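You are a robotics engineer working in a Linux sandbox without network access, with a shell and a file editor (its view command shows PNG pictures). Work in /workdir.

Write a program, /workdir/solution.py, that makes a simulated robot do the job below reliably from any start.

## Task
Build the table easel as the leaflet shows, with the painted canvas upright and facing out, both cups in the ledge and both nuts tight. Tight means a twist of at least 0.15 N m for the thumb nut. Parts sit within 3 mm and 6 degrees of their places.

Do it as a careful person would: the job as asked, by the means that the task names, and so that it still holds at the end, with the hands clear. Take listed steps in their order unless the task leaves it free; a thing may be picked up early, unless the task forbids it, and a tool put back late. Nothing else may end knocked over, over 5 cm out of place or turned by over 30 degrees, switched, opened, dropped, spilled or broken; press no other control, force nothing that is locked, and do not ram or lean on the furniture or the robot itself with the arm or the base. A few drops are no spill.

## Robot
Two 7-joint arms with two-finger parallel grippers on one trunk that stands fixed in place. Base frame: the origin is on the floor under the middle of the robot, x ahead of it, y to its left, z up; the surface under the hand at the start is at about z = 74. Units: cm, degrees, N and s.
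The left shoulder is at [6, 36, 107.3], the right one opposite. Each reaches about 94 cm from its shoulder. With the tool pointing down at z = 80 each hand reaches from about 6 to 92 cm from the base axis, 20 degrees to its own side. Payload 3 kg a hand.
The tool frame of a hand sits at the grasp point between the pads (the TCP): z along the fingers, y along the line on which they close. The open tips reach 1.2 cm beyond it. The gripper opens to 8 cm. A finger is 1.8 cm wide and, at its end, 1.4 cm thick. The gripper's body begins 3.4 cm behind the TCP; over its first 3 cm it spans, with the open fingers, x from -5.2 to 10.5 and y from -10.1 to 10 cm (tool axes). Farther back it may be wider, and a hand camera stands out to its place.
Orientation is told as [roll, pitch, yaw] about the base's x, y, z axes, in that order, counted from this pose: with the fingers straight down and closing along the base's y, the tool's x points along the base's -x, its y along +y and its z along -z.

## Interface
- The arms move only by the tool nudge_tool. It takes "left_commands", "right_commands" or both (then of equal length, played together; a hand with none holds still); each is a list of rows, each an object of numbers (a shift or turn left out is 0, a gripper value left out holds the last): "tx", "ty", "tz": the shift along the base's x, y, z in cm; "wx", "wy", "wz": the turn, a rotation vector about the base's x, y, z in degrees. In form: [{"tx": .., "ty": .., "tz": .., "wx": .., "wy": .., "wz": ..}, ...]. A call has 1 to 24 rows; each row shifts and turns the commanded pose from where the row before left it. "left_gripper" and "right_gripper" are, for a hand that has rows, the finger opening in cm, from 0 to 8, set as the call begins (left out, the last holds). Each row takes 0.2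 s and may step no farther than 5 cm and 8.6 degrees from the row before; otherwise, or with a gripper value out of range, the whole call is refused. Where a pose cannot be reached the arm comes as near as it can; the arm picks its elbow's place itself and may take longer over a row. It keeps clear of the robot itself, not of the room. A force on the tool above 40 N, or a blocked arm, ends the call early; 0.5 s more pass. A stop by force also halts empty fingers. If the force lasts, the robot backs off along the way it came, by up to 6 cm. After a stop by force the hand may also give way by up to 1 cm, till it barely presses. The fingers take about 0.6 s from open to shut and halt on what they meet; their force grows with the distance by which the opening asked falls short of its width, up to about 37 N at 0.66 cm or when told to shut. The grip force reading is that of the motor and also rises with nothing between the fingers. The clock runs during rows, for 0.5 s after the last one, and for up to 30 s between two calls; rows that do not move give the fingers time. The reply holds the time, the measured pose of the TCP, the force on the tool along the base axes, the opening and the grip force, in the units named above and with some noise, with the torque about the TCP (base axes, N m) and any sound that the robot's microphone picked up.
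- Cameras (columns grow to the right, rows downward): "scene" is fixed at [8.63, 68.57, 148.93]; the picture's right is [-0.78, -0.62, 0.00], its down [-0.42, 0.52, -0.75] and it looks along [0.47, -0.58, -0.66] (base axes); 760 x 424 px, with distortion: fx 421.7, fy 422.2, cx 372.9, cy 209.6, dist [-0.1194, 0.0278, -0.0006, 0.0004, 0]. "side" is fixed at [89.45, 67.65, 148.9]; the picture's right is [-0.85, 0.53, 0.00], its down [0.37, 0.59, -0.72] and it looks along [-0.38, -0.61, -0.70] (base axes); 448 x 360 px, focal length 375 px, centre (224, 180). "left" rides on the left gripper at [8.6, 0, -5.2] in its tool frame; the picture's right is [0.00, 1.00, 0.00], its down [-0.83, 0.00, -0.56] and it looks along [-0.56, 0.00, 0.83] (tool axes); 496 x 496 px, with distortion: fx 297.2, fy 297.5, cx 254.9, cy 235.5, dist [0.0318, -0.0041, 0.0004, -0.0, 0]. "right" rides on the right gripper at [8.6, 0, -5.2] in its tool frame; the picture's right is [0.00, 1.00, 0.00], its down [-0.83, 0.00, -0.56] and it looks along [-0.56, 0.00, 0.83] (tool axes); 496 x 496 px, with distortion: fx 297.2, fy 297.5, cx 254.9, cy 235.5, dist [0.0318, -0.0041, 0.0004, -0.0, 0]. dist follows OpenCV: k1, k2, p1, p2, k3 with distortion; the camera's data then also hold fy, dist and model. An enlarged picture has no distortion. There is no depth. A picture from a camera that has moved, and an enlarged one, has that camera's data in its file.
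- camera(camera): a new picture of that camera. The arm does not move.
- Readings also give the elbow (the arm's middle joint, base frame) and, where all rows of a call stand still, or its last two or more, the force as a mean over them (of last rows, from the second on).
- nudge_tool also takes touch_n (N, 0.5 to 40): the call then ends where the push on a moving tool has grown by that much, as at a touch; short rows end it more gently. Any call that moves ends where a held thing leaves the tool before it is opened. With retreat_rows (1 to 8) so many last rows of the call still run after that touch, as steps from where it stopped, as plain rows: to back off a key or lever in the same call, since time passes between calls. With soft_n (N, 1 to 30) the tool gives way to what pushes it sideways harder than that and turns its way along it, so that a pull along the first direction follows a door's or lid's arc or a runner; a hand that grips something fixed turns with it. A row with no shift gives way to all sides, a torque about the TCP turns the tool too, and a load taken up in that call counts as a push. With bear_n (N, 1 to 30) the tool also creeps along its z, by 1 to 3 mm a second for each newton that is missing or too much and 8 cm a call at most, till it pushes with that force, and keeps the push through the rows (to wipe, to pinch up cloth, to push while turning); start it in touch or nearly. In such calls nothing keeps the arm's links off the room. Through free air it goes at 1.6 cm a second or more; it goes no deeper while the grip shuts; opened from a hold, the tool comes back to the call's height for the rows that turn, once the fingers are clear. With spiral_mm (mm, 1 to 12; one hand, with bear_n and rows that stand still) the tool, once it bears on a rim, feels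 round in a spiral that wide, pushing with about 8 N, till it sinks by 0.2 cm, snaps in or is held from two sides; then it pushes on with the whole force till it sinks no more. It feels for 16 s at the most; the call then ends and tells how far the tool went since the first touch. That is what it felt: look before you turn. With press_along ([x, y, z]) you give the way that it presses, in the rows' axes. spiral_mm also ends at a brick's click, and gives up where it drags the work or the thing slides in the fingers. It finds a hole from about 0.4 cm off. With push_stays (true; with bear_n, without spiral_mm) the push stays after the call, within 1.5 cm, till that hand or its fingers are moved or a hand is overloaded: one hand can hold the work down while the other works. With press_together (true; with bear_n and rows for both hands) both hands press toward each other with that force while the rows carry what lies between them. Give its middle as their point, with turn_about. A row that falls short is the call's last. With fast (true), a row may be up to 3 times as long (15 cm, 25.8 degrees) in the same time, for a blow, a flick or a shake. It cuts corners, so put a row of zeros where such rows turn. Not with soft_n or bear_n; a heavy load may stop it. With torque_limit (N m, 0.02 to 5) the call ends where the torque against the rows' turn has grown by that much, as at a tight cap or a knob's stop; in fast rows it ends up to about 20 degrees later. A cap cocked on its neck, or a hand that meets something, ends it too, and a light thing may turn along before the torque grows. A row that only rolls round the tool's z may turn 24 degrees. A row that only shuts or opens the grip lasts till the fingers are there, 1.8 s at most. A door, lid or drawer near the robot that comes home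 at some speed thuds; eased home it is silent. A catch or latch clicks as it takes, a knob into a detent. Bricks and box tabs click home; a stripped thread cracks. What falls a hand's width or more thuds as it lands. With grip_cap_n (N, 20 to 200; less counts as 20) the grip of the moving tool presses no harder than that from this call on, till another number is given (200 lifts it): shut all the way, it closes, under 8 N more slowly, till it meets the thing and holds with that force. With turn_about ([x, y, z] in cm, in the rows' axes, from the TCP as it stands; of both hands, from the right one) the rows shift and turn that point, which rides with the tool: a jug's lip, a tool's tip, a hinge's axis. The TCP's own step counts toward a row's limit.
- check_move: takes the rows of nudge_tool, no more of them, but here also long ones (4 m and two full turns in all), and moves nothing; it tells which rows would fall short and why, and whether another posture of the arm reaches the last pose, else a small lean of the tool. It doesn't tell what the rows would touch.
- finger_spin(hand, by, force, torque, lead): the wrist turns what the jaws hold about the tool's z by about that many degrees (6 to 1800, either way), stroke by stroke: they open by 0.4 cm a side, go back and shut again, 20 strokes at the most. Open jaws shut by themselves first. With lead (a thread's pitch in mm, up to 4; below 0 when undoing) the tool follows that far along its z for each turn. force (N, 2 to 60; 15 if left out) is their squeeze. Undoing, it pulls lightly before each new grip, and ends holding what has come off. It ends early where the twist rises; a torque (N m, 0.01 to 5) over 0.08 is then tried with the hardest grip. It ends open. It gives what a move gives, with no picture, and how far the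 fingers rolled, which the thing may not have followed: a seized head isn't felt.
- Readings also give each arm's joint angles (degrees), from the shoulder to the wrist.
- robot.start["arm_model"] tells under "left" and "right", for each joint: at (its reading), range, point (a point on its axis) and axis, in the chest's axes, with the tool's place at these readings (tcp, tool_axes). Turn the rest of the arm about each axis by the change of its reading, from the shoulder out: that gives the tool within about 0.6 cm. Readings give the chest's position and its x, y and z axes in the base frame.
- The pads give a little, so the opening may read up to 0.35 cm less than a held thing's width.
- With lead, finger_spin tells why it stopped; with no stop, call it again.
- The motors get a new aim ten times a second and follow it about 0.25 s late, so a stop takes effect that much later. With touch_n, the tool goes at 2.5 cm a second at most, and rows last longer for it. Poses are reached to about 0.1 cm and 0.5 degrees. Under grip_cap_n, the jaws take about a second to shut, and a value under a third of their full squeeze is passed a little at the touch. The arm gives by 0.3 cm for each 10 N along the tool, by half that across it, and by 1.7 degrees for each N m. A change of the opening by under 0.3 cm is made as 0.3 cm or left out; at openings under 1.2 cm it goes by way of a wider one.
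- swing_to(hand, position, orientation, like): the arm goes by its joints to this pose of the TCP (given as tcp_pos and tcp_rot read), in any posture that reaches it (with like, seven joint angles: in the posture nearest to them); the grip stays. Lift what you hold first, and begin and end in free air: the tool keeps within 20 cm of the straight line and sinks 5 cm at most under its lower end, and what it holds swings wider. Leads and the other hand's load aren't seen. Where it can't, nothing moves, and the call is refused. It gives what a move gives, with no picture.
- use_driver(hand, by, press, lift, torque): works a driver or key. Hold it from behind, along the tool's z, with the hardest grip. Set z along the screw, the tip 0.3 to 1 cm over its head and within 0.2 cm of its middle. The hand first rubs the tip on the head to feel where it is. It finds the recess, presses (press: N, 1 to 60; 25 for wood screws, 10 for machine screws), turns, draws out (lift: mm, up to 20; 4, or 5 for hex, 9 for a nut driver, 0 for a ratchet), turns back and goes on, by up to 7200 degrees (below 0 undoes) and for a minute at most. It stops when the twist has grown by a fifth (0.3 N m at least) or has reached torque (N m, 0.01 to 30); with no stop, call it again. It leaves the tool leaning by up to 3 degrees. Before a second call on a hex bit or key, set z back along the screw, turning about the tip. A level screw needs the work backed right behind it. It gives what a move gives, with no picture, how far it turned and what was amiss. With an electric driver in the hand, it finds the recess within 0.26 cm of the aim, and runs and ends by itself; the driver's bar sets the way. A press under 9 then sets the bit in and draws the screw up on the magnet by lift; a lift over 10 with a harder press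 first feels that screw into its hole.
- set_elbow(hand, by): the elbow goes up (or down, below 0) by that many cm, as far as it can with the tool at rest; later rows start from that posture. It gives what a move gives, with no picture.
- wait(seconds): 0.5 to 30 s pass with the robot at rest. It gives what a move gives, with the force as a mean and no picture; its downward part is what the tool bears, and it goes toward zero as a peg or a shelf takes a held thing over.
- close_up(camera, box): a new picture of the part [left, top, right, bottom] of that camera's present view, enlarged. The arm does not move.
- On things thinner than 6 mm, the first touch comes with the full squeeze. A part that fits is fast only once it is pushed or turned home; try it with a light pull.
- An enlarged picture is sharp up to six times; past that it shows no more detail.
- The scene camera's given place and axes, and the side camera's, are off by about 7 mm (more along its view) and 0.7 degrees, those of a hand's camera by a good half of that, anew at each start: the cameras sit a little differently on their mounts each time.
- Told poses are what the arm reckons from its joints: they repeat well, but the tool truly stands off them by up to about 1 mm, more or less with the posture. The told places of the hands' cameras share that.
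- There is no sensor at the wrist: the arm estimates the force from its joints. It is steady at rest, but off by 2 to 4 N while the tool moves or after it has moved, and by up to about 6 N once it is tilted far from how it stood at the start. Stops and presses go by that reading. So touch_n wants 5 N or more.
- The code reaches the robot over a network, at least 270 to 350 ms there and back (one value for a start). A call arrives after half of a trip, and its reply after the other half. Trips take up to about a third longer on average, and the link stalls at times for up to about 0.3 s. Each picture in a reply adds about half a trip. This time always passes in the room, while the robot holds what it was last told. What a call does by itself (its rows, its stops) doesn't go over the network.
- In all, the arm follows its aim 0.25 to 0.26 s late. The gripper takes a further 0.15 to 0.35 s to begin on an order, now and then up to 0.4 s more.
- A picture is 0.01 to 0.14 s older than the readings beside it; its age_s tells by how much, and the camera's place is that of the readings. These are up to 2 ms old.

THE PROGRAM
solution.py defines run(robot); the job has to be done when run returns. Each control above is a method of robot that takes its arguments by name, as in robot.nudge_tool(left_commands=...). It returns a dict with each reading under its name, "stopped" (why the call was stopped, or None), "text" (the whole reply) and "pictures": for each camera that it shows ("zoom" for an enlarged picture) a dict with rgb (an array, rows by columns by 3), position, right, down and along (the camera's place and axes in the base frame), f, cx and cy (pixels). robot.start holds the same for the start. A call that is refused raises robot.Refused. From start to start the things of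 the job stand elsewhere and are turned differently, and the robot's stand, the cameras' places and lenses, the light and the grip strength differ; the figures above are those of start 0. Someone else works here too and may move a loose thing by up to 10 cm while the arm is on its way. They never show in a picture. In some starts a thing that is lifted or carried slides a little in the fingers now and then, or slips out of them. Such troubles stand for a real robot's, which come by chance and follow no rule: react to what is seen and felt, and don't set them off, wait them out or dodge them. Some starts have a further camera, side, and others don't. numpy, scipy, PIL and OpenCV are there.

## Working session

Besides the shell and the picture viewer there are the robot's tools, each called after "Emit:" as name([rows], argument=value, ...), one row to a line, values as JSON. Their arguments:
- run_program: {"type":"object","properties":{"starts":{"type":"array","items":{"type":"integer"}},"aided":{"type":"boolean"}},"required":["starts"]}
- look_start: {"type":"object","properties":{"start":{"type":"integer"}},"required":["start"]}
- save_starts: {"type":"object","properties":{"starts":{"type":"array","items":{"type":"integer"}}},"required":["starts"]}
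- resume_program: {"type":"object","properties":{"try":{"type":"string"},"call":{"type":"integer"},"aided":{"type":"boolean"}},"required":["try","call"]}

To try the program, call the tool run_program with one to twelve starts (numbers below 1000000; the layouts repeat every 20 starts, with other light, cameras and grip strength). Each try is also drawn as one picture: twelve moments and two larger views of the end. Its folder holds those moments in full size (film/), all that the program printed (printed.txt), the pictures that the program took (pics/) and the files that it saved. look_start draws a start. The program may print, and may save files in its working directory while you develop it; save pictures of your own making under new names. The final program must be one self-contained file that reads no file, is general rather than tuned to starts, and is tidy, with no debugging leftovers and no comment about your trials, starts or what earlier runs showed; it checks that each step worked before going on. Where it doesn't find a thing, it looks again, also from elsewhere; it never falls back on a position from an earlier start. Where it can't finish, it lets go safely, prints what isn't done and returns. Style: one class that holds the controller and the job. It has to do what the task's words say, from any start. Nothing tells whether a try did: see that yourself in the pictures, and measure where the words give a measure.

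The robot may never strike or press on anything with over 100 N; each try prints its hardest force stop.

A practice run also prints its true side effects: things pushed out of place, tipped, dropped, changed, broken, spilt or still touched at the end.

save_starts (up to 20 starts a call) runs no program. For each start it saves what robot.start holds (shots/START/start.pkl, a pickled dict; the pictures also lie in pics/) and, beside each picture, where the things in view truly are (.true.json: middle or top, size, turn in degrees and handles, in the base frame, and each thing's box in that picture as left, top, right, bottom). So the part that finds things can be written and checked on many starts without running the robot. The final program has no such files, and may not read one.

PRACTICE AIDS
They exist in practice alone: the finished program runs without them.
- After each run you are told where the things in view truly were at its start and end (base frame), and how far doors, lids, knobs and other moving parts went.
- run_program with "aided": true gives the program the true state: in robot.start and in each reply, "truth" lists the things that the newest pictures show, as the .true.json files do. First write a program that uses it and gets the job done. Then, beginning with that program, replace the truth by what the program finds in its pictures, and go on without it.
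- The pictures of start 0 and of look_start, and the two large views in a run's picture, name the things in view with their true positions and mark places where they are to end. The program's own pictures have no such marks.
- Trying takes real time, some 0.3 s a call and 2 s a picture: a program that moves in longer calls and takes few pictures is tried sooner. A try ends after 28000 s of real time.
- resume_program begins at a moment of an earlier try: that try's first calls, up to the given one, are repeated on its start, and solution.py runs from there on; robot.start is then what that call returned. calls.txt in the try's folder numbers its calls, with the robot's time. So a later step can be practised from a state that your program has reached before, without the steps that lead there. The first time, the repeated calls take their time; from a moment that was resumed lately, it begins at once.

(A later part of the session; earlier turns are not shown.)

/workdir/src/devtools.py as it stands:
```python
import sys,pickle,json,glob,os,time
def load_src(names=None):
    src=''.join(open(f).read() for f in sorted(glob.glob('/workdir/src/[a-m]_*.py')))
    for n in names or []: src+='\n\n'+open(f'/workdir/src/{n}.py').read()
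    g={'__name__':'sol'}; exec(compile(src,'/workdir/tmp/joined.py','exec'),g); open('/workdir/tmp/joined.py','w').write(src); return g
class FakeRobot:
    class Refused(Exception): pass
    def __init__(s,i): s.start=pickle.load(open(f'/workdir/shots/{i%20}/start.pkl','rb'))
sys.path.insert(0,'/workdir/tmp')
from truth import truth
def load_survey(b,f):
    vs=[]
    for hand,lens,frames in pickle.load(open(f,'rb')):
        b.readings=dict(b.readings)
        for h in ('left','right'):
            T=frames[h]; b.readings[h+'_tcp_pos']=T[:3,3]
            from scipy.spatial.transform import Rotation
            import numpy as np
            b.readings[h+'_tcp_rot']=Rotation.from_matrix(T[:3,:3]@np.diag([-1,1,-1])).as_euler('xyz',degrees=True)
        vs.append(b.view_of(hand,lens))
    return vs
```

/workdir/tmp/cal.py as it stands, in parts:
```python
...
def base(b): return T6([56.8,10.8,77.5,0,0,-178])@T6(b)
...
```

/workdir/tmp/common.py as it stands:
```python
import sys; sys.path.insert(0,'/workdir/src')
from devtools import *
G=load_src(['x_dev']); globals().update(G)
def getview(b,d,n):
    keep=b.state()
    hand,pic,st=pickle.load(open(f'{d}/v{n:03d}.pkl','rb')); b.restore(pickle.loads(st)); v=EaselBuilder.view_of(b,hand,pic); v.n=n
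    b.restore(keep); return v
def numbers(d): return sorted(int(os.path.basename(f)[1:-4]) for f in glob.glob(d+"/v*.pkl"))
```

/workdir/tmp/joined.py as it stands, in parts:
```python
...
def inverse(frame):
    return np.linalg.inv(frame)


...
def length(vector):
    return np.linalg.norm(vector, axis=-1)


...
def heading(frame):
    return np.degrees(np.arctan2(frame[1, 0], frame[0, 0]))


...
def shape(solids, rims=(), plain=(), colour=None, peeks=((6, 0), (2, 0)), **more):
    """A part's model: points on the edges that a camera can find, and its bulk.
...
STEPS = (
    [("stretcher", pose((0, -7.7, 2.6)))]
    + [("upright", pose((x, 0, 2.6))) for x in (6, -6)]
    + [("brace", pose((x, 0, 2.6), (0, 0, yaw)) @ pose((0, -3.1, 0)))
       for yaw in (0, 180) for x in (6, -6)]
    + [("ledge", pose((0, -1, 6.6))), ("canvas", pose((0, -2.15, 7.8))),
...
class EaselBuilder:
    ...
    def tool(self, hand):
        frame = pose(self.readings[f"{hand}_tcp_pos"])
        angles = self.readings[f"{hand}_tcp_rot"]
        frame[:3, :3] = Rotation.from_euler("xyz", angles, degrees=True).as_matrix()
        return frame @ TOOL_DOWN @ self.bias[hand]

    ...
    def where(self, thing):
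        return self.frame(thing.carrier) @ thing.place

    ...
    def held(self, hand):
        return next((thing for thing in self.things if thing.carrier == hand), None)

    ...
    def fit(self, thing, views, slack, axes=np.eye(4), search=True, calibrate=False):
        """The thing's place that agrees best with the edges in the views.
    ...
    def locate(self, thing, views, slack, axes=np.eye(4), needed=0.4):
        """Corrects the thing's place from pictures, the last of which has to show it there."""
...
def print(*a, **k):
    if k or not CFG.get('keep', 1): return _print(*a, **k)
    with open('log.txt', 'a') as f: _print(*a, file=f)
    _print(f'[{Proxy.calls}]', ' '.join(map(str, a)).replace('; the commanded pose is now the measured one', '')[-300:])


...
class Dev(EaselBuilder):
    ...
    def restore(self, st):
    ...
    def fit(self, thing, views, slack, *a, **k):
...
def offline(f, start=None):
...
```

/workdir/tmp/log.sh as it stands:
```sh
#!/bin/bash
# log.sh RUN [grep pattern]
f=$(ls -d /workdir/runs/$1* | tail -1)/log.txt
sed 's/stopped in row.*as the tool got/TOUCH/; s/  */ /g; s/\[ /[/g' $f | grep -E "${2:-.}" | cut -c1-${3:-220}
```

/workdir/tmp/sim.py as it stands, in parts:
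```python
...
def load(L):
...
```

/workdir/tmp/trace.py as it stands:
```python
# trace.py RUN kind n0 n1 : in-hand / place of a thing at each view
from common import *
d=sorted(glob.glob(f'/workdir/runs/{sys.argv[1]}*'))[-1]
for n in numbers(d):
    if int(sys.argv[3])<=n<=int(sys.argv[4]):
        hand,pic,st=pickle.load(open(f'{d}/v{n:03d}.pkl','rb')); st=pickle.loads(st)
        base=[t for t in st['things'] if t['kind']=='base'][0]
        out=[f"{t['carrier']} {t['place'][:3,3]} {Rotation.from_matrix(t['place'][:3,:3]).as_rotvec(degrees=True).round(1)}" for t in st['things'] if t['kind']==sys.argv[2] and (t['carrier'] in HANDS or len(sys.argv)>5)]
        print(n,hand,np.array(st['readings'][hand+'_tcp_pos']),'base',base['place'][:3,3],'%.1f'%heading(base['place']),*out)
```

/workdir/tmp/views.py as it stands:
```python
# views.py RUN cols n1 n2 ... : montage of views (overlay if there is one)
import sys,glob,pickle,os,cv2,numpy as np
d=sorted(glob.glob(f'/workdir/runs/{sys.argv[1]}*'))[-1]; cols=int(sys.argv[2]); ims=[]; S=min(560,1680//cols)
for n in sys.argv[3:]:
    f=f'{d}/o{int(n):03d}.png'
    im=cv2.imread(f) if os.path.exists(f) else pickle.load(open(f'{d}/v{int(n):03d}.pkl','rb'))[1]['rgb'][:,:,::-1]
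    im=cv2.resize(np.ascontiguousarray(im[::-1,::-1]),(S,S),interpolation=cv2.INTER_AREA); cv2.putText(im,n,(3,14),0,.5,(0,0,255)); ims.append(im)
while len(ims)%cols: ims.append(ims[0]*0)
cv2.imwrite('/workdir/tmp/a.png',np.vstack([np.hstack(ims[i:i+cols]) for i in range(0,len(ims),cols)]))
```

```bash
cd /workdir && for d in runs/03[1-4]*; do grep -B3 "held thing left the tool.*F \[" $d/log.txt | grep -E "take |held thing left the tool.*F \[" | sed 's/stopped in row/row/; s/the held thing left the tool; the commanded pose is now the measured one/SLIP/; s/  */ /g' | cut -c1-130 | sed "s|^|${d#runs/} |"; done; grep -h "slipped out" runs/03*/log.txt | sort | uniq -c; ls runs | wc -l
```

```text
031_start101 [497] take ledge left at [66.1 44.8 76.6] z [ 0.08 -0.42 -0.91] x [-0.15 0.89 -0.42]
031_start101 [506] nudge_tool left {} -> row 5 (left hand): SLIP F [-1.0, -2.0, 0.4] at [66.13 44.95 80.6 ] op 4.6
031_start101 [794] take cup right at [ 60.1 -32.7 77.8] z [-0.53 0.52 -0.67] x [ 0.49 -0.46 -0.74]
031_start101 [807] nudge_tool right {} -> row 3 (right hand): SLIP F [-1.0, -2.7, -2.0] at [ 58.75 -24.06 84.43] op 0.0
031_start102 [239] take brace left at [ 52.1 -11.5 76.3] z [-0. -0.21 -0.98] x [ 0.01 0.98 -0.21]
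031_start102 [252] nudge_tool left {} -> row 4 (left hand): SLIP F [0.2, -0.1, -0.7] at [ 52.2 -11.57 90.07] op 0.0
031_start104 [249] take upright left at [52. 43. 76.5] z [-0.01 0.5 -0.87] x [-0.01 0.87 0.5 ]
031_start104 [258] nudge_tool left {} -> row 5 (left hand): SLIP F [0.4, -1.8, -1.2] at [52. 42.96 80.54] op 0.0
031_start104 [621] take nut left at [52.1 -5.5 76.3] z [-0. 0. -1.] x [-0.51 0.86 0. ]
031_start104 [631] nudge_tool left {} -> row 5 (left hand): SLIP F [-1.1, 0.2, 1.1] at [51.93 -5.46 80.4 ] op 0.0
034_start124 [553] take ledge left at [61.7 37.6 76.5] z [ 0.38 0.2 -0.9 ] x [-0.79 -0.43 -0.43]
034_start124 [564] nudge_tool left {} -> row 5 (left hand): SLIP F [0.6, -1.4, 1.1] at [61.69 37.69 80.69] op 4.21
034_start125 [456] take ledge left at [56.9 50.9 76.4] z [-0.1 0. -1. ] x [ 0.56 0.83 -0.05]
034_start125 [465] nudge_tool left {} -> row 5 (left hand): SLIP F [1.0, -0.5, -1.6] at [56.94 50.9 80.46] op 4.58
034_start125 [681] take nut left at [40.3 -1.2 76.3] z [-0. -0. -1.] x [ 0.86 0.5 -0. ]
034_start125 [694] nudge_tool left {} -> row 9 (left hand): SLIP F [0.4, -1.0, 0.4] at [ 41.08 2.2 101.23] op 0.0
034_start129 [193] take upright left at [38.5 49.9 76.5] z [ 0. 0.34 -0.94] x [0.01 0.94 0.34]
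034_start129 [206] nudge_tool left {} -> row 4 (left hand): SLIP F [-0.4, 1.0, -0.7] at [41.39 47.14 82.5 ] op 0.0
034_start129 [553] take canvas right at [61.4 -2. 88.7] z [ 0. -0. -1.] x [-0.02 -1. 0. ]
034_start129 [562] nudge_tool right {} -> row 4 (right hand): SLIP F [-2.7, -1.8, 0.0] at [61.38 -1.94 92.7 ] op 0.0
034_start130 [473] take ledge left at [73.8 39.2 76.4] z [-0.1 -0. -1. ] x [-0.42 -0.91 0.04]
034_start130 [487] nudge_tool left {} -> row 11 (left hand): SLIP F [0.1, 0.6, 0.2] at [58.17 44.16 82.05] op 3.75
034_start131 [736] take cup right at [66.8 10.8 75.6] z [-0.01 0. -1. ] x [-1. 0. 0.01]
034_start131 [749] nudge_tool right {} -> row 13 (right hand): SLIP F [0.1, -0.3, 0.1] at [48.88 -3.99 79. ] op 0.0
034_start132 [640] take nut left at [44.6 -8.2 76.3] z [ 0. 0. -1.] x [ 0.86 -0.5 0. ]
034_start132 [653] nudge_tool left {} -> row 22 (left hand): SLIP F [-3.7, -0.7, -2.5] at [ 47.42 4.41 103.24] op 0.0
39
```

```bash
cd /workdir && grep -H "^Trouble" runs/03[2-4]*/log.txt | sed 's/runs\///; s/\/log.txt//; s/(stopped.*//' | uniq -c
```

```text
      1 034_start122:Trouble: the stretcher is not in its seat.
      1 034_start122:Trouble: the stretcher did not go in.
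      5 034_start122:Trouble: there is no place to put the stretcher down.
      1 034_start124:Trouble: the brace is not in its seat.
      1 034_start124:Trouble: the left hand was stopped 
      1 034_start124:Trouble: the stud is not where it was expected.
      1 034_start125:Trouble: the left hand was stopped 
      1 034_start125:Trouble: the left hand did not arrive 
      1 034_start127:Trouble: the views of the base disagree.
      2 034_start127:Trouble: the stud is not where it was expected.
      6 034_start127:Trouble: the cup is not in its seat.
      1 034_start129:Trouble: the left hand did not arrive 
      1 034_start129:Trouble: the right hand was stopped 
      1 034_start129:Trouble: the nut is not where it was expected.
      6 034_start129:Trouble: a part can't be moved to where it is needed.
      1 034_start130:Trouble: the left hand did not arrive 
      1 034_start131:Trouble: the stretcher is not where it was expected.
      1 034_start131:Trouble: the right hand did not arrive 
      1 034_start132:Trouble: the left hand did not arrive 
      6 034_start132:Trouble: a part can't be moved to where it is needed.
      1 034_start136:Trouble: the upright is not where it was expected.
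      1 034_start136:Trouble: the right hand did not arrive (out of reach).
      1 034_start136:Trouble: the brace is not where it was expected.
      1 034_start136:Trouble: the cup is not where it was expected.
```

```bash
cd /workdir && export OMP_NUM_THREADS=1 && bash tmp/log.sh 034_start122 . 200 | sed -n '5,40p'; python3 tmp/trace.py 034_start122 stretcher 150 300
```

```text
[57] fit board@None v19 sup [0.83 0.38 0.92 0.71 0.58 0.68] n=267 d [-0.16 -0.2 -0.03] [-0. 0. -0.1] sd [0.02 0.02 0.02]
[57] fit board@None v19 sup [0.85 0.37 0.91 0.73 0.58 0.66] n=268 d [-0.15 -0.2 -0.1 ] [-0. 0. -0.1] sd [0.02 0.02 0.03]
[74] board [62.9 16.9 74.4]; leaflet [95.3 25. 87.2]; canvas [74.3 -5. 82.3]; base [64.9 16.9 76.2]; ledge [71.5 44.5 75.8]; rail [66.2 -4.6 75.8]; upright [56.1 42.6 75.7]; upright [51.1 42.6 75.7]; 
[74] == -1 cpu 44
[74] take cup right at [48.3 21.7 77.4] z [0.01 0. -1. ] x [0.7 -0.72 0.01]
[77] fit cup@None v77 sup [0.38] n=49 d [-0.07 -0.05 0.01] [-0.2 0.4 1.9] sd [0.01 0.01 0.02]
[84] fit cup@right v84 sup [0.45] n=45 d [-0.06 0.01 0.01] [0.1 0. -0. ] sd [0.01 0. 0.01]
[89] nudge_tool right {'touch_n': 5} -> TOUCH F [-0.7, 0.2, 0.3] at [60.97 -19.06 77.47] op 2.94
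[91] take nut right at [59. 3.4 76.3] z [0. 0. -1.] x [-0.86 -0.52 -0. ]
[94] fit nut@None v94 sup [0.17] n=22 d [0.02 0.03 -0.01] [-0.1 -0.3 -0.5] sd [0.02 0.01 0.04]
[106] nudge_tool right {'touch_n': 5} -> TOUCH F [-0.9, 0.9, 0.7] at [58.89 -9.21 76.58] op 2.41
[110] take base left at [64.9 16.9 76.4] z [0. -0. -1.] x [-0. 1. -0.]
[125] nudge_tool left {'touch_n': 5} -> TOUCH F [-1.2, -0.3, -1.5] at [58.38 19.99 76.41] op 3.19
[130] == 0 cpu 54
[130] take stretcher left at [60.3 42.8 76.5] z [-0. -0.42 -0.91] x [-0. -0.91 0.42]
[144] take stretcher right at [56.2 -4.6 96.5] z [-0.24 0.7 -0.67] x [-0.66 0.39 0.64]
[173] nudge_tool right {'touch_n': 8} -> TOUCH F [-2.0, -1.1, 0.5] at [50.76 20. 79.81] op 1.74
[176] fit stretcher@right v176 sup [0.44] n=23 d [0.14 0.01 -0.14] [0.2 0.5 0.3] sd [0.01 0.01 0.03]
[179] fit base@None v179 sup [0.1] n=17 d [-0.09 -0. -0.02] [-0. 0. 0.6] sd [0.02 0.02 0.03]
[179] fit stretcher@base v179 sup [0.17] n=12 d [0.02 0. -0.09] [-0.4 -0.5 -0.1] sd [0.03 0.02 0.1 ]
[179] fit stretcher@base v179 sup [0.32] n=25 d [0.34 0.02 0.03] [-0.2 0.7 0.1] sd [0.01 0.02 0.05]
[182] fit base@None v182 sup [0.13 0.18] n=59 d [0.01 -0.03 0.09] [0. 0. -0.9] sd [0.01 0.01 0.02]
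[182] fit stretcher@base v182 sup [0.17 0.18] n=26 d [-0.03 0.01 -0.25] [-0.6 0.5 -0.2] sd [0.01 0.01 0.02]
[182] fit stretcher@base v182 sup [0.24 0.24] n=38 d [0.31 -0.14 -0.06] [-0.6 1.3 -1.2] sd [0.01 0.01 0.02]
[185] fit base@None v185 sup [0.14 0.18 0.13] n=80 d [0.02 0. 0.06] [0. 0. -0.6] sd [0.03 0.02 0.03]
[185] fit stretcher@base v185 sup [0.17 0.29 0.2 ] n=53 d [0.01 0.04 -0.38] [-1.3 1. -0.1] sd [0.03 0.03 0.04]
[185] fit stretcher@base v185 sup [0.29 0.29 0.25] n=71 d [0.29 -0.12 0.03] [-0.6 0.6 -0.9] sd [0.02 0.03 0.03]
[188] fit base@None v188 sup [0.15 0.16 0.12 0.13] n=96 d [0.06 0.02 -0.01] [0.1 0. -0.4] sd [0.02 0.02 0.02]
[188] fit stretcher@base v188 sup [0.17 0.18 0.19 0.17] n=59 d [-0.02 0.02 -0.3 ] [-1.3 0.2 -0.1] sd [0.02 0.02 0.04]
[188] fit stretcher@base v188 sup [0.29 0.29 0.25 0.23] n=94 d [0.28 -0.13 0.03] [-0.7 0.6 -0.9] sd [0.02 0.02 0.02]
[188] inspect stretcher [0.29 -0.96 0.01] [0.2 0.7 -2.1] [0.21 -0.89 0.1 ] [2.6 -0.5 -2.2] [0.25 -0.93 0.07] [0.4 -0.3 -2.2] [0.25 -0.91 0.03] [0.2 0.1 -2.1]
Trouble: the stretcher is not in its seat.
[188] free_hands
[213] fit base@None v199 sup [0.27 0.2 0.35] n=193 d [-0.32 0.02 0. ] [0.5 0.6 2.4] sd [0.03 0.02 0.03]
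[213] take stretcher right at [49.7 19.7 78.8] z [0.01 -0. -1. ] x [-0.03 -1. 0. ]
[237] nudge_tool right {'touch_n': 8} -> TOUCH F [-0.6, -0.5, -1.0] at [49.74 20.25 79.94] op 1.74
[0] 158 right [56.27 -4.77 96.58] base [58.46 19.99 74.88] -90.0 right [ 0.  -0.   1.2] [  0.  179.9   0. ]
[0] 162 right [50.88 20.05 86.28] base [58.46 19.99 74.88] -90.0 right [-0.02  0.11  1.24] [  0.5 179.5  -0. ]
[0] 163 right [50.88 20.05 86.28] base [58.46 19.99 74.88] -90.0 right [-0.02  0.11  1.24] [  0.5 179.5  -0. ]
[0] 165 right [50.65 19.93 82.43] base [58.33 19.96 75.05] -89.4 right [-0.01  0.13  1.18] [  0.3 179.9   0. ]
[0] 166 right [50.65 19.93 82.43] base [58.33 19.96 75.05] -89.4 right [-0.01  0.13  1.18] [  0.3 179.9   0. ]
[0] 168 right [50.6  19.84 80.45] base [58.31 19.96 75.08] -89.5 right [-0.01  0.13  1.17] [  0.2 179.7  -0. ]
[0] 169 right [50.6  19.84 80.45] base [58.31 19.96 75.08] -89.5 right [-0.01  0.13  1.17] [  0.2 179.7  -0. ]
[0] 176 right [49.61 19.8  78.8 ] base [58.32 19.98 75.07] -89.4 right [0.11 0.11 1.21] [  0.5 179.3  -0. ]
[0] 179 right [49.33 19.91 86.04] base [58.32 19.98 75.07] -89.4
[0] 182 right [45.7  19.66 97.56] base [58.32 19.98 75.07] -89.4
[0] 185 right [47.82 16.32 97.51] base [58.32 19.98 75.07] -89.4
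[0] 188 right [47.66 23.05 97.52] base [58.32 19.98 75.07] -89.4
[0] 196 left [ 44.7   54.02 113.44] base [58.32 19.98 75.07] -89.4
[0] 199 left [ 64.46  45.98 113.35] base [58.32 19.98 75.07] -89.4
[0] 202 left [ 44.46  21.99 113.33] base [58.32 19.98 75.07] -89.4
[0] 207 right [ 44.61 -12.09 113.52] base [58.32 19.98 75.07] -89.4
[0] 210 right [ 64.62 -18.04 113.36] base [58.32 19.98 75.07] -89.4
[0] 213 right [ 59.58   4.88 112.38] base [58.32 19.98 75.07] -89.4
[0] 216 right [49.63 19.75 86.76] base [57.39 19.38 74.87] -92.0
[0] 218 right [49.51 19.59 82.34] base [57.39 19.38 74.87] -92.0
[0] 223 right [49.5  19.53 82.93] base [57.39 19.38 74.87] -92.0 right [-0.02  0.    1.27] [-180.     0.     0.2]
[0] 226 right [49.7  19.66 86.18] base [57.39 19.38 74.87] -92.0 right [0.23 0.13 1.16] [-179.9    0.2    2.1]
[0] 227 right [49.7  19.66 86.18] base [57.39 19.38 74.87] -92.0 right [0.23 0.13 1.16] [-179.9    0.2    2.1]
[0] 229 right [49.71 20.22 82.43] base [57.39 19.47 75.05] -91.6 right [0.44 0.13 1.19] [179.9  -0.6   1.4]
[0] 230 right [49.71 20.22 82.43] base [57.39 19.47 75.05] -91.6 right [0.44 0.13 1.19] [179.9  -0.6   1.4]
[0] 232 right [49.68 20.21 80.33] base [57.36 19.47 75.09] -91.6 right [0.47 0.13 1.15] [179.9  -0.5   1. ]
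[0] 233 right [49.68 20.21 80.33] base [57.36 19.47 75.09] -91.6 right [0.47 0.13 1.15] [179.9  -0.5   1. ]
[0] 240 right [49.69 20.48 79.87] base [57.36 19.49 75.08] -91.6 right [0.45 0.12 1.16] [179.9  -0.6   1.2]
[0] 244 right [49.71 20.63 79.8 ] base [57.36 19.49 75.08] -91.6 right [0.62 0.12 1.15] [179.9  -0.1   1.4]
[0] 248 right [49.74 20.79 79.76] base [57.36 19.49 75.08] -91.6 right [0.71 0.12 1.09] [179.8  -0.    1.5]
[0] 252 right [49.61 20.79 86.3 ] base [57.36 19.49 75.08] -91.6 right [0.86 0.12 1.06] [179.8  -0.1   1.5]
[0] 253 right [49.61 20.79 86.3 ] base [57.36 19.49 75.08] -91.6 right [0.86 0.12 1.06] [179.8  -0.1   1.5]
[0] 255 right [49.75 20.44 82.22] base [57.4  19.51 75.08] -91.6 right [0.67 0.12 1.06] [179.9  -0.2   1.5]
[0] 256 right [49.75 20.44 82.22] base [57.4  19.51 75.08] -91.6 right [0.67 0.12 1.06] [179.9  -0.2   1.5]
[0] 258 right [49.72 20.34 80.34] base [57.37 19.51 75.1 ] -91.7 right [0.56 0.12 1.05] [179.9  -0.2   1.7]
[0] 259 right [49.72 20.34 80.34] base [57.37 19.51 75.1 ] -91.7 right [0.56 0.12 1.05] [179.9  -0.2   1.7]
[0] 266 right [49.78 20.48 79.7 ] base [57.37 19.53 75.1 ] -91.6 right [0.52 0.12 1.05] [179.9  -0.2   1.9]
[0] 270 right [49.85 20.71 79.59] base [57.37 19.53 75.1 ] -91.6 right [0.58 0.12 1.  ] [179.9  -0.2   1.8]
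[0] 274 right [49.83 20.92 79.53] base [57.37 19.53 75.1 ] -91.6 right [0.74 0.12 0.93] [179.9  -0.2   1.7]
[0] 278 right [49.68 20.62 86.12] base [57.37 19.53 75.1 ] -91.6 right [0.7  0.12 0.83] [179.9  -0.2   1.6]
[0] 279 right [49.68 20.62 86.12] base [57.37 19.53 75.1 ] -91.6 right [0.7  0.12 0.83] [179.9  -0.2   1.6]
[0] 281 right [49.7  20.39 82.05] base [57.41 19.53 75.09] -91.7 right [0.58 0.11 0.84] [179.9  -0.2   1.3]
[0] 282 right [49.7  20.39 82.05] base [57.41 19.53 75.09] -91.7 right [0.58 0.11 0.84] [179.9  -0.2   1.3]
[0] 284 right [49.68 20.34 80.06] base [57.4  19.53 75.11] -91.8 right [0.55 0.12 0.82] [179.9  -0.2   1.9]
[0] 285 right [49.68 20.34 80.06] base [57.4  19.53 75.11] -91.8 right [0.55 0.12 0.82] [179.9  -0.2   1.9]
[0] 292 right [49.83 20.59 79.47] base [57.4  19.55 75.09] -91.7 right [0.47 0.12 0.82] [179.9  -0.2   1.8]
[0] 296 right [49.87 20.71 79.49] base [57.4  19.55 75.09] -91.7 right [0.61 0.11 0.81] [-180.     0.3   -2.2]
[0] 300 right [49.95 20.87 79.48] base [57.4  19.55 75.09] -91.7 right [0.74 0.11 0.81] [-180.     0.2   -2.4]
```

```bash
cd /workdir && python3 tmp/views.py 034_start122 3 162 165 168 226 229 232
```

```text
(no output)
```

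View /workdir/tmp/a.png

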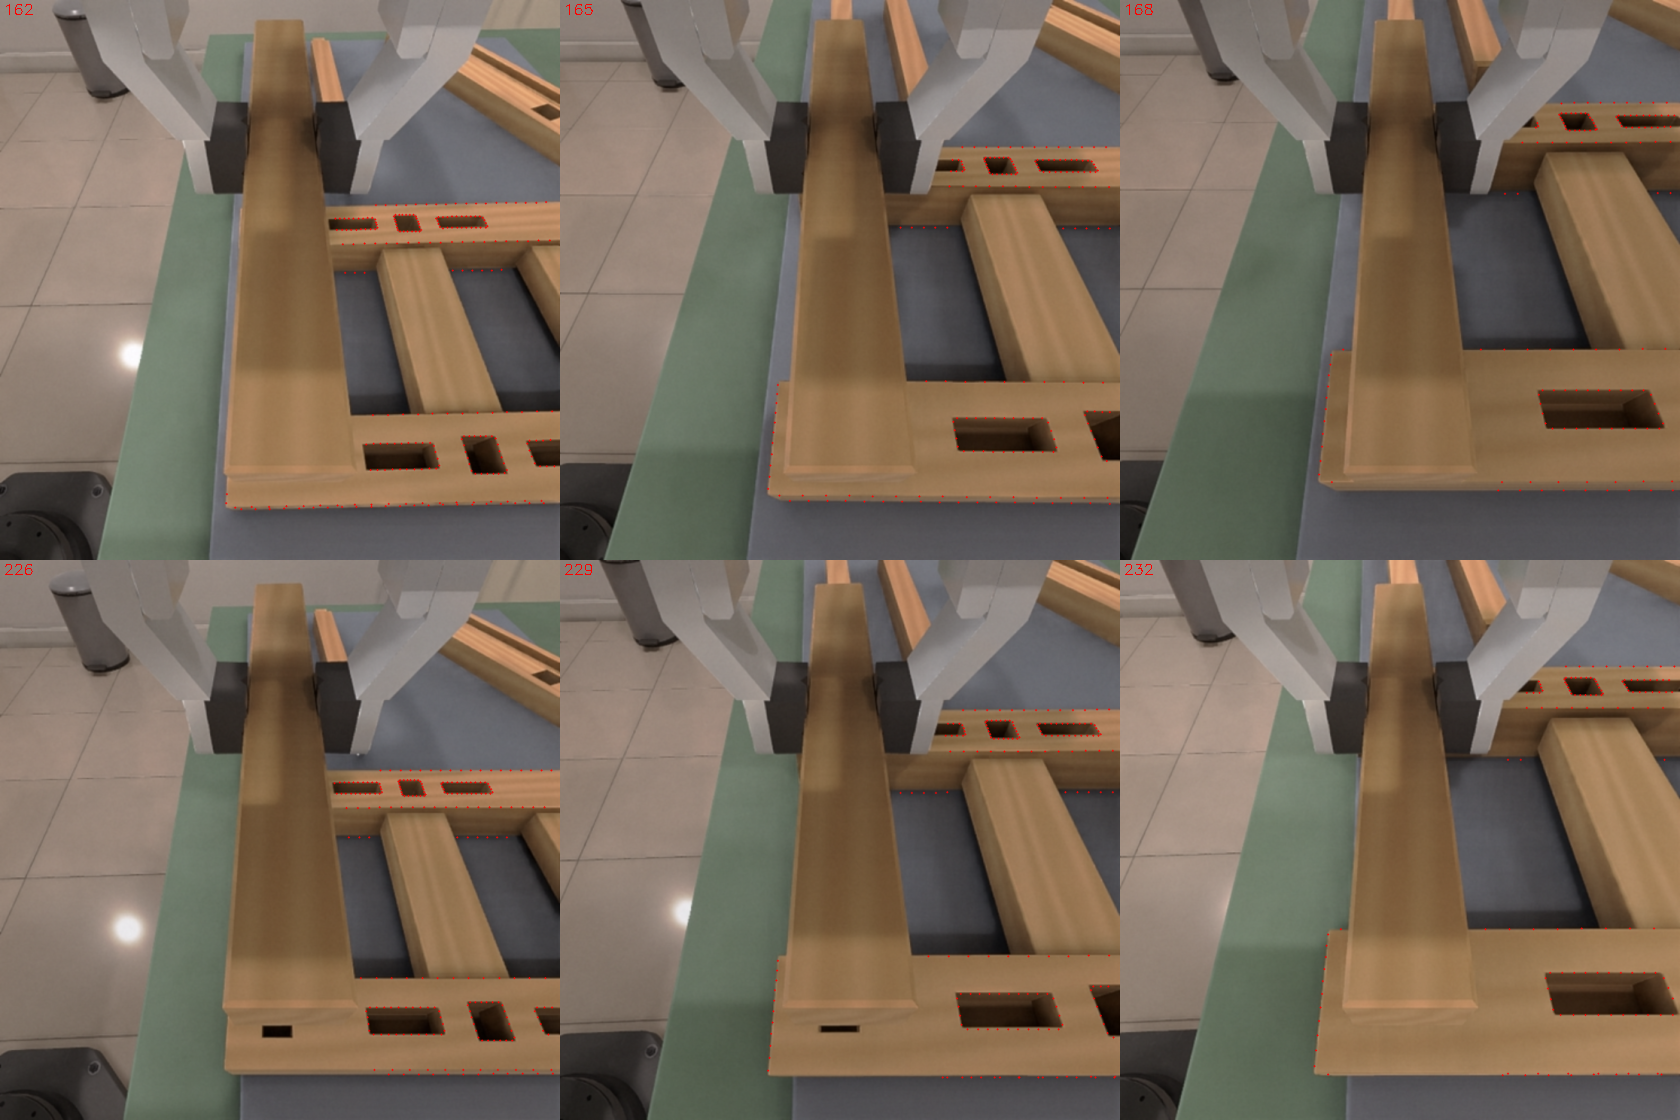

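```bash
cd /workdir && cat tmp/truth.py; f=$(ls shots/0/pics/*left*.true.json | head -1); python3 -c "
import json,sys
d=json.load(open('$f'))
print(type(d)); 
for t in (d if isinstance(d,list) else d.get('things',d))[:6]: print(t)"; cat runs/034_start122/printed.txt | tail -5 | cut -c1-300; nproc; free -g
```

```text
import json,glob
def truth(i):
    out={}
    for f in glob.glob(f'/workdir/shots/{i}/pics/*.true.json'):
        for t in json.load(open(f))['things']:
            out[(t['name'],tuple(t['centre']))]=t
    return sorted(out.values(),key=lambda t:(t['name'],t['centre']))
<class 'dict'>
{'name': 'easel base', 'centre': [56.8, 10.8, 76.2], 'size': [15.0, 19.0, 2.6], 'yaw': -178.0, 'tilt': 0, 'foot_top_z': [74.9, 77.5], 'box': [129, -27, 343, 150]}
{'name': 'front stretcher', 'centre': [49.9, 28.9, 75.8], 'size': [15.0, 1.8, 2.6], 'yaw': -88.0, 'tilt': 90, 'foot_top_z': [74.9, 76.7], 'box': [348, -30, 520, 9]}
{'name': 'upright', 'centre': [40.1, 32.1, 75.8], 'size': [1.8, 1.8, 24.2], 'yaw': -147.0, 'tilt': 90, 'foot_top_z': [74.9, 76.7]}
{'name': 'corner brace', 'centre': [42.5, -7.4, 75.6], 'size': [1.4, 4.3, 5.0], 'yaw': -109.0, 'tilt': 90, 'foot_top_z': [74.9, 76.3]}
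{'name': 'corner brace', 'centre': [42.8, -15.0, 75.6], 'size': [1.4, 4.3, 5.0], 'yaw': -109.0, 'tilt': 90, 'foot_top_z': [74.9, 76.3]}
{'name': 'upright', 'centre': [45.1, 32.3, 75.8], 'size': [1.8, 1.8, 24.2], 'yaw': -147.0, 'tilt': 90, 'foot_top_z': [74.9, 76.7]}
  File "solution.py", line 1894, in run
    assert b.persist(b.do_step, kind, seat); b.checkpoint(str(i + 1))
           ~~~~~~~~~^^^^^^^^^^^^^^^^^^^^^^^
AssertionError

2
               total        used        free      shared  buff/cache   available
Mem:               3           0           3           0           0           3
Swap:              0           0           0
```

```bash
cd /workdir && sed -n '160,180p' runs/034_start122/calls.txt | cut -c1-260; for d in runs/03[1-4]*; do n=$(grep -c spiral $d/calls.txt); [ $n -gt 0 ] && echo $d $(grep spiral $d/calls.txt | cut -d' ' -f1-2 | tr -d '\n'); done
```

```text
160 332.4 s nudge_tool
161 334.2 s nudge_tool
162 334.5 s close_up
163 335.0 s close_up
164 337.1 s nudge_tool
165 337.4 s close_up
166 337.9 s close_up
167 339.9 s nudge_tool
168 340.2 s close_up
169 340.7 s close_up
170 342.8 s nudge_tool
171 344.2 s nudge_tool
172 345.6 s nudge_tool
173 347.6 s nudge_tool
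174 363.0 s nudge_tool
175 365.0 s nudge_tool
176 365.2 s close_up
177 368.5 s nudge_tool
178 370.8 s nudge_tool
179 371.1 s close_up
180 372.0 s check_move
```

```bash
cd /workdir && export OMP_NUM_THREADS=1 && cat > tmp/t1.py <<'E'
from common import *
import re
rows=[]
for d in sorted(glob.glob('/workdir/runs/03[14]*')):
    if not os.path.exists(d+'/log.txt'): continue
    log=open(d+'/log.txt').read()
    touches={int(m.group(1)):np.array(m.group(2).split(),float) for m in re.finditer(r"\[(\d+)\]\s+nudge_tool \w+ \{'touch_n': \d\}.* at \[([^\]]*)\]",log)}
    ns=numbers(d); b=None
    for i,n in enumerate(ns[:-2]):
        if ns[i+1]!=n+1 or ns[i+2]==n+2: continue
        hand,pic,st=pickle.load(open(f'{d}/v{n:03d}.pkl','rb')); st=pickle.loads(st)
        th=[t for t in st['things'] if t['carrier']==hand and t['kind'] in ('stretcher','brace','upright')]
        if not th: continue
        b=b or offline(f'{d}/v{n:03d}.pkl'); b.restore(st); t=b.held(hand)
        rel=inverse(b.base.place)@b.where(t)
        seat=min((s for k,s in STEPS if k==t.kind),key=lambda s:length(s[:2,3]-rel[:2,3]))
        if length(seat[:2,3]-rel[:2,3])>.5 or rel[2,3]-seat[2,3]-t.shape.lead>1: continue
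        z0=b.tool(hand)[2,3]
        tz=[touches[k][2] for k in range(n,n+9) if k in touches]
        miss=bool(tz and z0-tz[0]<1.15)
        v,vz=getview(b,d,n),getview(b,d,n+1)
        b.restore(pickle.loads(pickle.load(open(f'{d}/v{ns[i+2]:03d}.pkl','rb'))[2]))
        rows.append((d,n,hand,t.kind,miss,seat))
        print(d[-12:],n,hand,t.kind,seat[:2,3],'MISS' if miss else '', '%.2f'%(z0-tz[0]) if tz else '', 'basez %.2f'%b.base.place[2,3],flush=True)
pickle.dump(rows,open('tmp/finals.pkl','wb'))
E
python3 tmp/t1.py | awk '{print}' > tmp/finals.txt; grep -c . tmp/finals.txt; grep MISS tmp/finals.txt; awk '{print $4}' tmp/finals.txt | sort | uniq -c
```

```text
103
031_start106 236 left upright [-6.  0.] MISS 0.76 basez 74.89
034_start122 168 right stretcher [ 0.  -7.7] MISS 0.64 basez 75.07
034_start122 232 right stretcher [ 0.  -7.7] MISS 0.38 basez 75.08
034_start122 258 right stretcher [ 0.  -7.7] MISS 0.58 basez 75.10
034_start122 284 right stretcher [ 0.  -7.7] MISS 0.54 basez 75.09
034_start124 341 right brace [-6.  -3.1] MISS 0.64 basez 74.99
034_start130 193 right stretcher [ 0.  -7.7] MISS 0.54 basez 75.00
034_start132 161 right stretcher [ 0.  -7.7] MISS 0.63 basez 74.89
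034_start132 279 right brace [ 6.  -3.1] MISS 0.73 basez 74.94
034_start133 280 right brace [ 6.  -3.1] MISS 0.74 basez 74.97
     55 brace
     19 stretcher
     29 upright
```

```bash
cd /workdir && export OMP_NUM_THREADS=1 && cat > tmp/t2b.py <<'E'
from common import *
rows=pickle.load(open('tmp/finals.pkl','rb'))
for d,n,hand,kind,miss,seat in rows:
    if not (kind=='stretcher' or kind=='brace' and seat[1,3]<0): continue
    ns=numbers(d); i=ns.index(n)
    b=offline(f'{d}/v{n:03d}.pkl')
    v,vz=getview(b,d,n),getview(b,d,n+1)
    # state after find_seat: refit as the program did
    t=b.held(hand); b.verbose=0
    b.locate(t,[vz],[0.15, 0.06, 0.15, 0.4, 2, 0.4],needed=0)
    vs=[getview(b,d,k) for k in (ns[i-4],ns[i-2])]+[v]; t=b.held(hand)
    r=b.fit(b.base,vs,[.05,.05,.1,.1,.1,.2]); b.base.place=r.place
    used=inverse(b.base.place)@b.where(t)
    rb=b.fit(b.base,[v],[.2,.2,.2,.1,.1,1],search=False)
    rb0=b.fit(b.base,[vs[0]],[.2,.2,.2,.1,.1,1],search=False)
    rt=b.fit(t,[v,vz],[.2,.2,.2,1,2,1],search=False)
    free=inverse(rb.place)@b.tool(hand)@rt.place
    me=b.mount_error[hand]
    print(d[-3:],n,hand[0],kind[:3],'%+d'%seat[0,3],'MISS' if miss else '    ','free-used',(free-used)[:3,3],'yaw %.1f'%(heading(free)-heading(used)),'base last',(inverse(b.base.place)@rb.place)[:3,3],'first',(inverse(b.base.place)@rb0.place)[:3,3],'z %.2f'%b.base.place[2,3],'sup %.2f %.2f'%(rb.support,rt.support),'inhand',t.place[:3,3],flush=True)
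E
python3 tmp/t2b.py | sort -k4,4 -k3,3 -k5,5 | sed 's/\[ /[/g; s/  */ /g'
```

```text
101 298 r bra +6 free-used [0.02 -0. -0.03] yaw -0.1 base last [-0.03 0. 0.03] first [-0. -0.02 -0.04] z 74.91 sup 0.82 0.93 inhand [1.2 0.01 2.55]
102 319 r bra +6 free-used [0. 0.01 -0.02] yaw -0.1 base last [-0. 0.01 0.02] first [0.02 -0.04 -0. ] z 74.90 sup 0.90 0.91 inhand [1.38 -0.01 2.43]
103 271 r bra +6 free-used [0.01 0.01 -0. ] yaw -0.0 base last [-0.01 0. 0. ] first [0.01 -0.01 -0.01] z 74.94 sup 0.85 0.88 inhand [1.26 0.01 2.54]
104 408 r bra +6 free-used [0.01 0.02 -0.02] yaw -0.1 base last [-0.01 -0.01 0.02] first [0.03 -0.02 -0.01] z 75.00 sup 0.92 0.81 inhand [1.21 0. 2.48]
106 286 r bra +6 free-used [0.02 0.03 -0.01] yaw -0.1 base last [-0.01 -0.01 0.01] first [0.01 0.01 -0.02] z 74.99 sup 0.87 0.93 inhand [1.26 0.11 2.52]
124 288 r bra +6 free-used [0.03 0. -0. ] yaw -0.1 base last [-0.02 0.01 0. ] first [0.02 -0.02 -0.01] z 74.94 sup 0.83 0.92 inhand [1.2 0.03 2.48]
125 288 r bra +6 free-used [0.03 0.04 -0.01] yaw -0.3 base last [-0.02 -0. 0.01] first [0.03 -0.03 -0. ] z 75.00 sup 0.91 0.90 inhand [1.26 0. 2.49]
127 302 r bra +6 free-used [-0.01 -0. -0.01] yaw 0.1 base last [0.01 0.01 0.01] first [0. -0. -0.01] z 74.89 sup 0.84 0.94 inhand [1.29 -0.02 2.51]
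129 305 r bra +6 free-used [-0.02 0.01 -0.01] yaw 0.0 base last [0.02 0.02 0.01] first [-0. -0.02 -0.01] z 74.95 sup 0.83 0.91 inhand [1.39 0.05 2.45]
130 308 r bra +6 free-used [0.02 -0.02 -0. ] yaw -0.3 base last [-0.01 0.01 0. ] first [0.01 -0.01 -0. ] z 74.95 sup 0.94 0.81 inhand [1.31 0.07 2.54]
131 302 r bra +6 free-used [0.01 0.04 0. ] yaw -0.1 base last [-0. -0.01 0. ] first [0.02 -0.01 0. ] z 74.88 sup 0.86 0.92 inhand [1.27 0. 2.47]
132 279 r bra +6 MISS free-used [0.02 0.03 0. ] yaw -0.1 base last [-0.01 0.01 -0. ] first [-0.01 -0.01 -0. ] z 74.94 sup 0.85 0.93 inhand [1.28 -0.02 2.47]
133 280 r bra +6 MISS free-used [-0.03 0. -0.01] yaw 0.7 base last [0.01 0.03 0.01] first [-0.01 -0.01 -0.01] z 74.97 sup 0.83 0.93 inhand [1.31 0.03 2.46]
136 379 r bra +6 free-used [0.01 0.04 -0.02] yaw 0.1 base last [-0.01 -0.01 0.02] first [0.02 0. -0.02] z 74.94 sup 0.93 0.88 inhand [1.52 0.15 2.51]
101 351 r bra -6 free-used [-0. 0.03 -0.03] yaw 0.2 base last [-0. -0.01 0.02] first [-0. -0. -0.03] z 74.95 sup 0.87 0.96 inhand [1.27 0.02 2.42]
102 409 r bra -6 free-used [0.01 0.03 0. ] yaw -0.1 base last [-0.01 -0.01 -0. ] first [0.01 -0. -0.01] z 74.89 sup 0.87 0.87 inhand [1.35 0.01 2.43]
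103 323 r bra -6 free-used [0. 0. -0.02] yaw 0.0 base last [-0. 0.01 0.02] first [0.01 -0. -0. ] z 74.97 sup 0.86 0.94 inhand [1.27 0.01 2.45]
104 461 r bra -6 free-used [0.01 -0.03 -0.04] yaw -0.3 base last [0. -0. 0.03] first [0.01 -0. -0.02] z 75.09 sup 0.90 0.79 inhand [1.25 0.01 2.54]
106 339 r bra -6 free-used [-0.01 0.01 -0.02] yaw 0.1 base last [0.01 0. 0.02] first [0. -0. -0.02] z 75.00 sup 0.82 0.90 inhand [1.25 0.11 2.5 ]
124 341 r bra -6 MISS free-used [0. 0.01 -0.01] yaw 0.2 base last [-0.01 -0. 0.01] first [0. -0. -0.01] z 74.99 sup 0.81 0.94 inhand [1.25 0.03 2.49]
124 404 r bra -6 free-used [0.02 0.01 0. ] yaw -0.1 base last [-0.01 0. -0. ] first [0.01 -0.04 -0.01] z 74.98 sup 0.85 0.90 inhand [1.33 0.04 2.41]
125 343 r bra -6 free-used [0.02 0.01 -0.02] yaw 0.1 base last [-0.02 0.01 0.02] first [0.01 -0. -0.01] z 75.03 sup 0.90 0.90 inhand [1.19 0. 2.53]
127 356 r bra -6 free-used [-0. 0.02 -0.03] yaw 0.0 base last [0. -0. 0.03] first [0.02 0. -0.03] z 74.91 sup 0.89 0.86 inhand [1.16 -0.01 2.48]
129 358 r bra -6 free-used [-0. -0.01 -0.01] yaw 0.1 base last [0. 0.01 0.01] first [-0. 0.02 -0.03] z 74.87 sup 0.90 0.90 inhand [1.32 0.06 2.47]
130 362 r bra -6 free-used [0.02 0.01 -0. ] yaw -0.3 base last [-0.01 -0. -0. ] first [0.02 -0.03 0. ] z 75.01 sup 0.94 0.88 inhand [1.27 0.07 2.47]
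131 358 r bra -6 free-used [0.01 0. -0.01] yaw -0.0 base last [-0. -0. -0.] first [0. 0.01 -0.01] z 74.91 sup 0.94 0.88 inhand [1.32 0. 2.54]
132 333 r bra -6 free-used [0.01 0.04 0.02] yaw 0.1 base last [-0. -0.02 -0.01] first [0.02 0. -0.02] z 74.90 sup 0.83 0.90 inhand [1.36 -0.02 2.51]
133 334 r bra -6 free-used [0.02 0. -0.02] yaw 0.3 base last [-0.02 0.01 0.02] first [0.03 -0.01 -0.04] z 75.05 sup 0.86 0.89 inhand [1.39 0.03 2.4 ]
136 491 r bra -6 free-used [0.01 0.05 0.01] yaw -0.0 base last [-0.01 -0.03 -0.01] first [0.03 0. 0. ] z 75.05 sup 0.92 0.86 inhand [1.32 0.16 2.41]
101 184 r str +0 free-used [0.02 0.01 -0.01] yaw -0.0 base last [-0.02 -0.01 -0.01] first [0.01 -0. -0. ] z 74.98 sup 0.97 0.60 inhand [0.04 0.02 1.67]
102 168 r str +0 free-used [0.01 -0. -0. ] yaw -0.0 base last [-0.01 0. 0.01] first [0. -0.01 -0.01] z 74.92 sup 0.95 0.69 inhand [-0.03 -0.03 1.28]
103 160 r str +0 free-used [0.03 0. 0.02] yaw 0.0 base last [-0.02 0.01 -0.02] first [0.01 -0.01 0.01] z 75.04 sup 0.96 0.65 inhand [-0.03 0.02 1.13]
104 174 r str +0 free-used [0. 0.03 0. ] yaw 0.0 base last [-0. -0.03 0.02] first [0. 0.03 -0.02] z 75.07 sup 0.95 0.58 inhand [-0.03 0.07 1.28]
105 148 r str +0 free-used [0.02 0.01 0. ] yaw 0.0 base last [-0.02 -0.02 -0. ] first [0.02 0.01 -0. ] z 75.01 sup 0.96 0.74 inhand [0.03 0.02 1.21]
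106 175 r str +0 free-used [-0. 0.01 -0.01] yaw 0.1 base last [0. -0. -0.02] first [0.01 0.01 0.01] z 75.02 sup 0.95 0.63 inhand [-0.06 0.1 1.29]
122 168 r str +0 MISS free-used [0.04 -0. 0.01] yaw -0.0 base last [-0.04 0. -0. ] first [0.03 0.02 -0.01] z 75.07 sup 0.96 0.74 inhand [0.11 0.11 1.21]
122 232 r str +0 MISS free-used [0.04 0.01 -0.01] yaw -0.0 base last [-0.04 -0.01 0.01] first [0.03 0.02 -0.01] z 75.08 sup 0.97 0.66 inhand [0.45 0.12 1.16]
122 258 r str +0 MISS free-used [0.04 0.02 -0.02] yaw -0.0 base last [-0.04 -0.02 0.02] first [0.02 0.03 -0.01] z 75.10 sup 0.97 0.61 inhand [0.52 0.12 1.05]
122 284 r str +0 MISS free-used [0. 0.02 0.01] yaw -0.0 base last [-0. -0.02 -0. ] first [0.01 0.02 -0.01] z 75.09 sup 0.97 0.65 inhand [0.47 0.12 0.82]
124 173 r str +0 free-used [0.01 0.01 0.02] yaw 0.0 base last [-0.01 -0.01 -0.02] first [0. 0.01 0. ] z 75.00 sup 0.95 0.73 inhand [0.04 0.03 1.28]
125 150 r str +0 free-used [-0.01 0.02 0. ] yaw -0.0 base last [0.01 -0.02 0.01] first [0. 0.02 -0.01] z 75.02 sup 0.93 0.71 inhand [-0.07 -0.01 1.14]
127 191 r str +0 free-used [0.02 0. -0.02] yaw 0.0 base last [-0.02 0. 0.01] first [0.02 -0. -0.01] z 74.92 sup 0.96 0.58 inhand [0.02 -0.01 1.25]
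129 148 r str +0 free-used [0.01 0.01 -0.01] yaw -0.0 base last [-0. -0.01 0.01] first [0. 0.01 -0.03] z 74.91 sup 0.95 0.61 inhand [-0.01 0.04 1.15]
130 193 r str +0 MISS free-used [0.01 0.02 -0.01] yaw -0.0 base last [-0.02 -0.02 0.01] first [0. 0.03 -0. ] z 75.00 sup 0.95 0.69 inhand [0.24 0.09 1.64]
131 185 r str +0 free-used [-0. 0.01 -0.01] yaw 0.0 base last [0.01 -0.01 0.02] first [0.01 0.01 -0. ] z 74.97 sup 0.95 0.66 inhand [0.01 0.01 1.01]
132 161 r str +0 MISS free-used [-0. 0.01 0.01] yaw -0.0 base last [0.01 -0.01 0. ] first [0. 0.01 -0. ] z 74.89 sup 0.95 0.58 inhand [0.02 -0.03 1.1 ]
133 171 r str +0 free-used [0.02 0.01 0.01] yaw 0.0 base last [-0.02 -0.01 -0.01] first [0.01 0. 0. ] z 75.04 sup 0.94 0.66 inhand [-0.08 0.04 1.3 ]
136 169 r str +0 free-used [0. 0.02 -0.01] yaw -0.0 base last [-0. -0.02 0.01] first [0.02 0.02 0. ] z 75.07 sup 0.96 0.61 inhand [-0.16 0.17 1.25]
```

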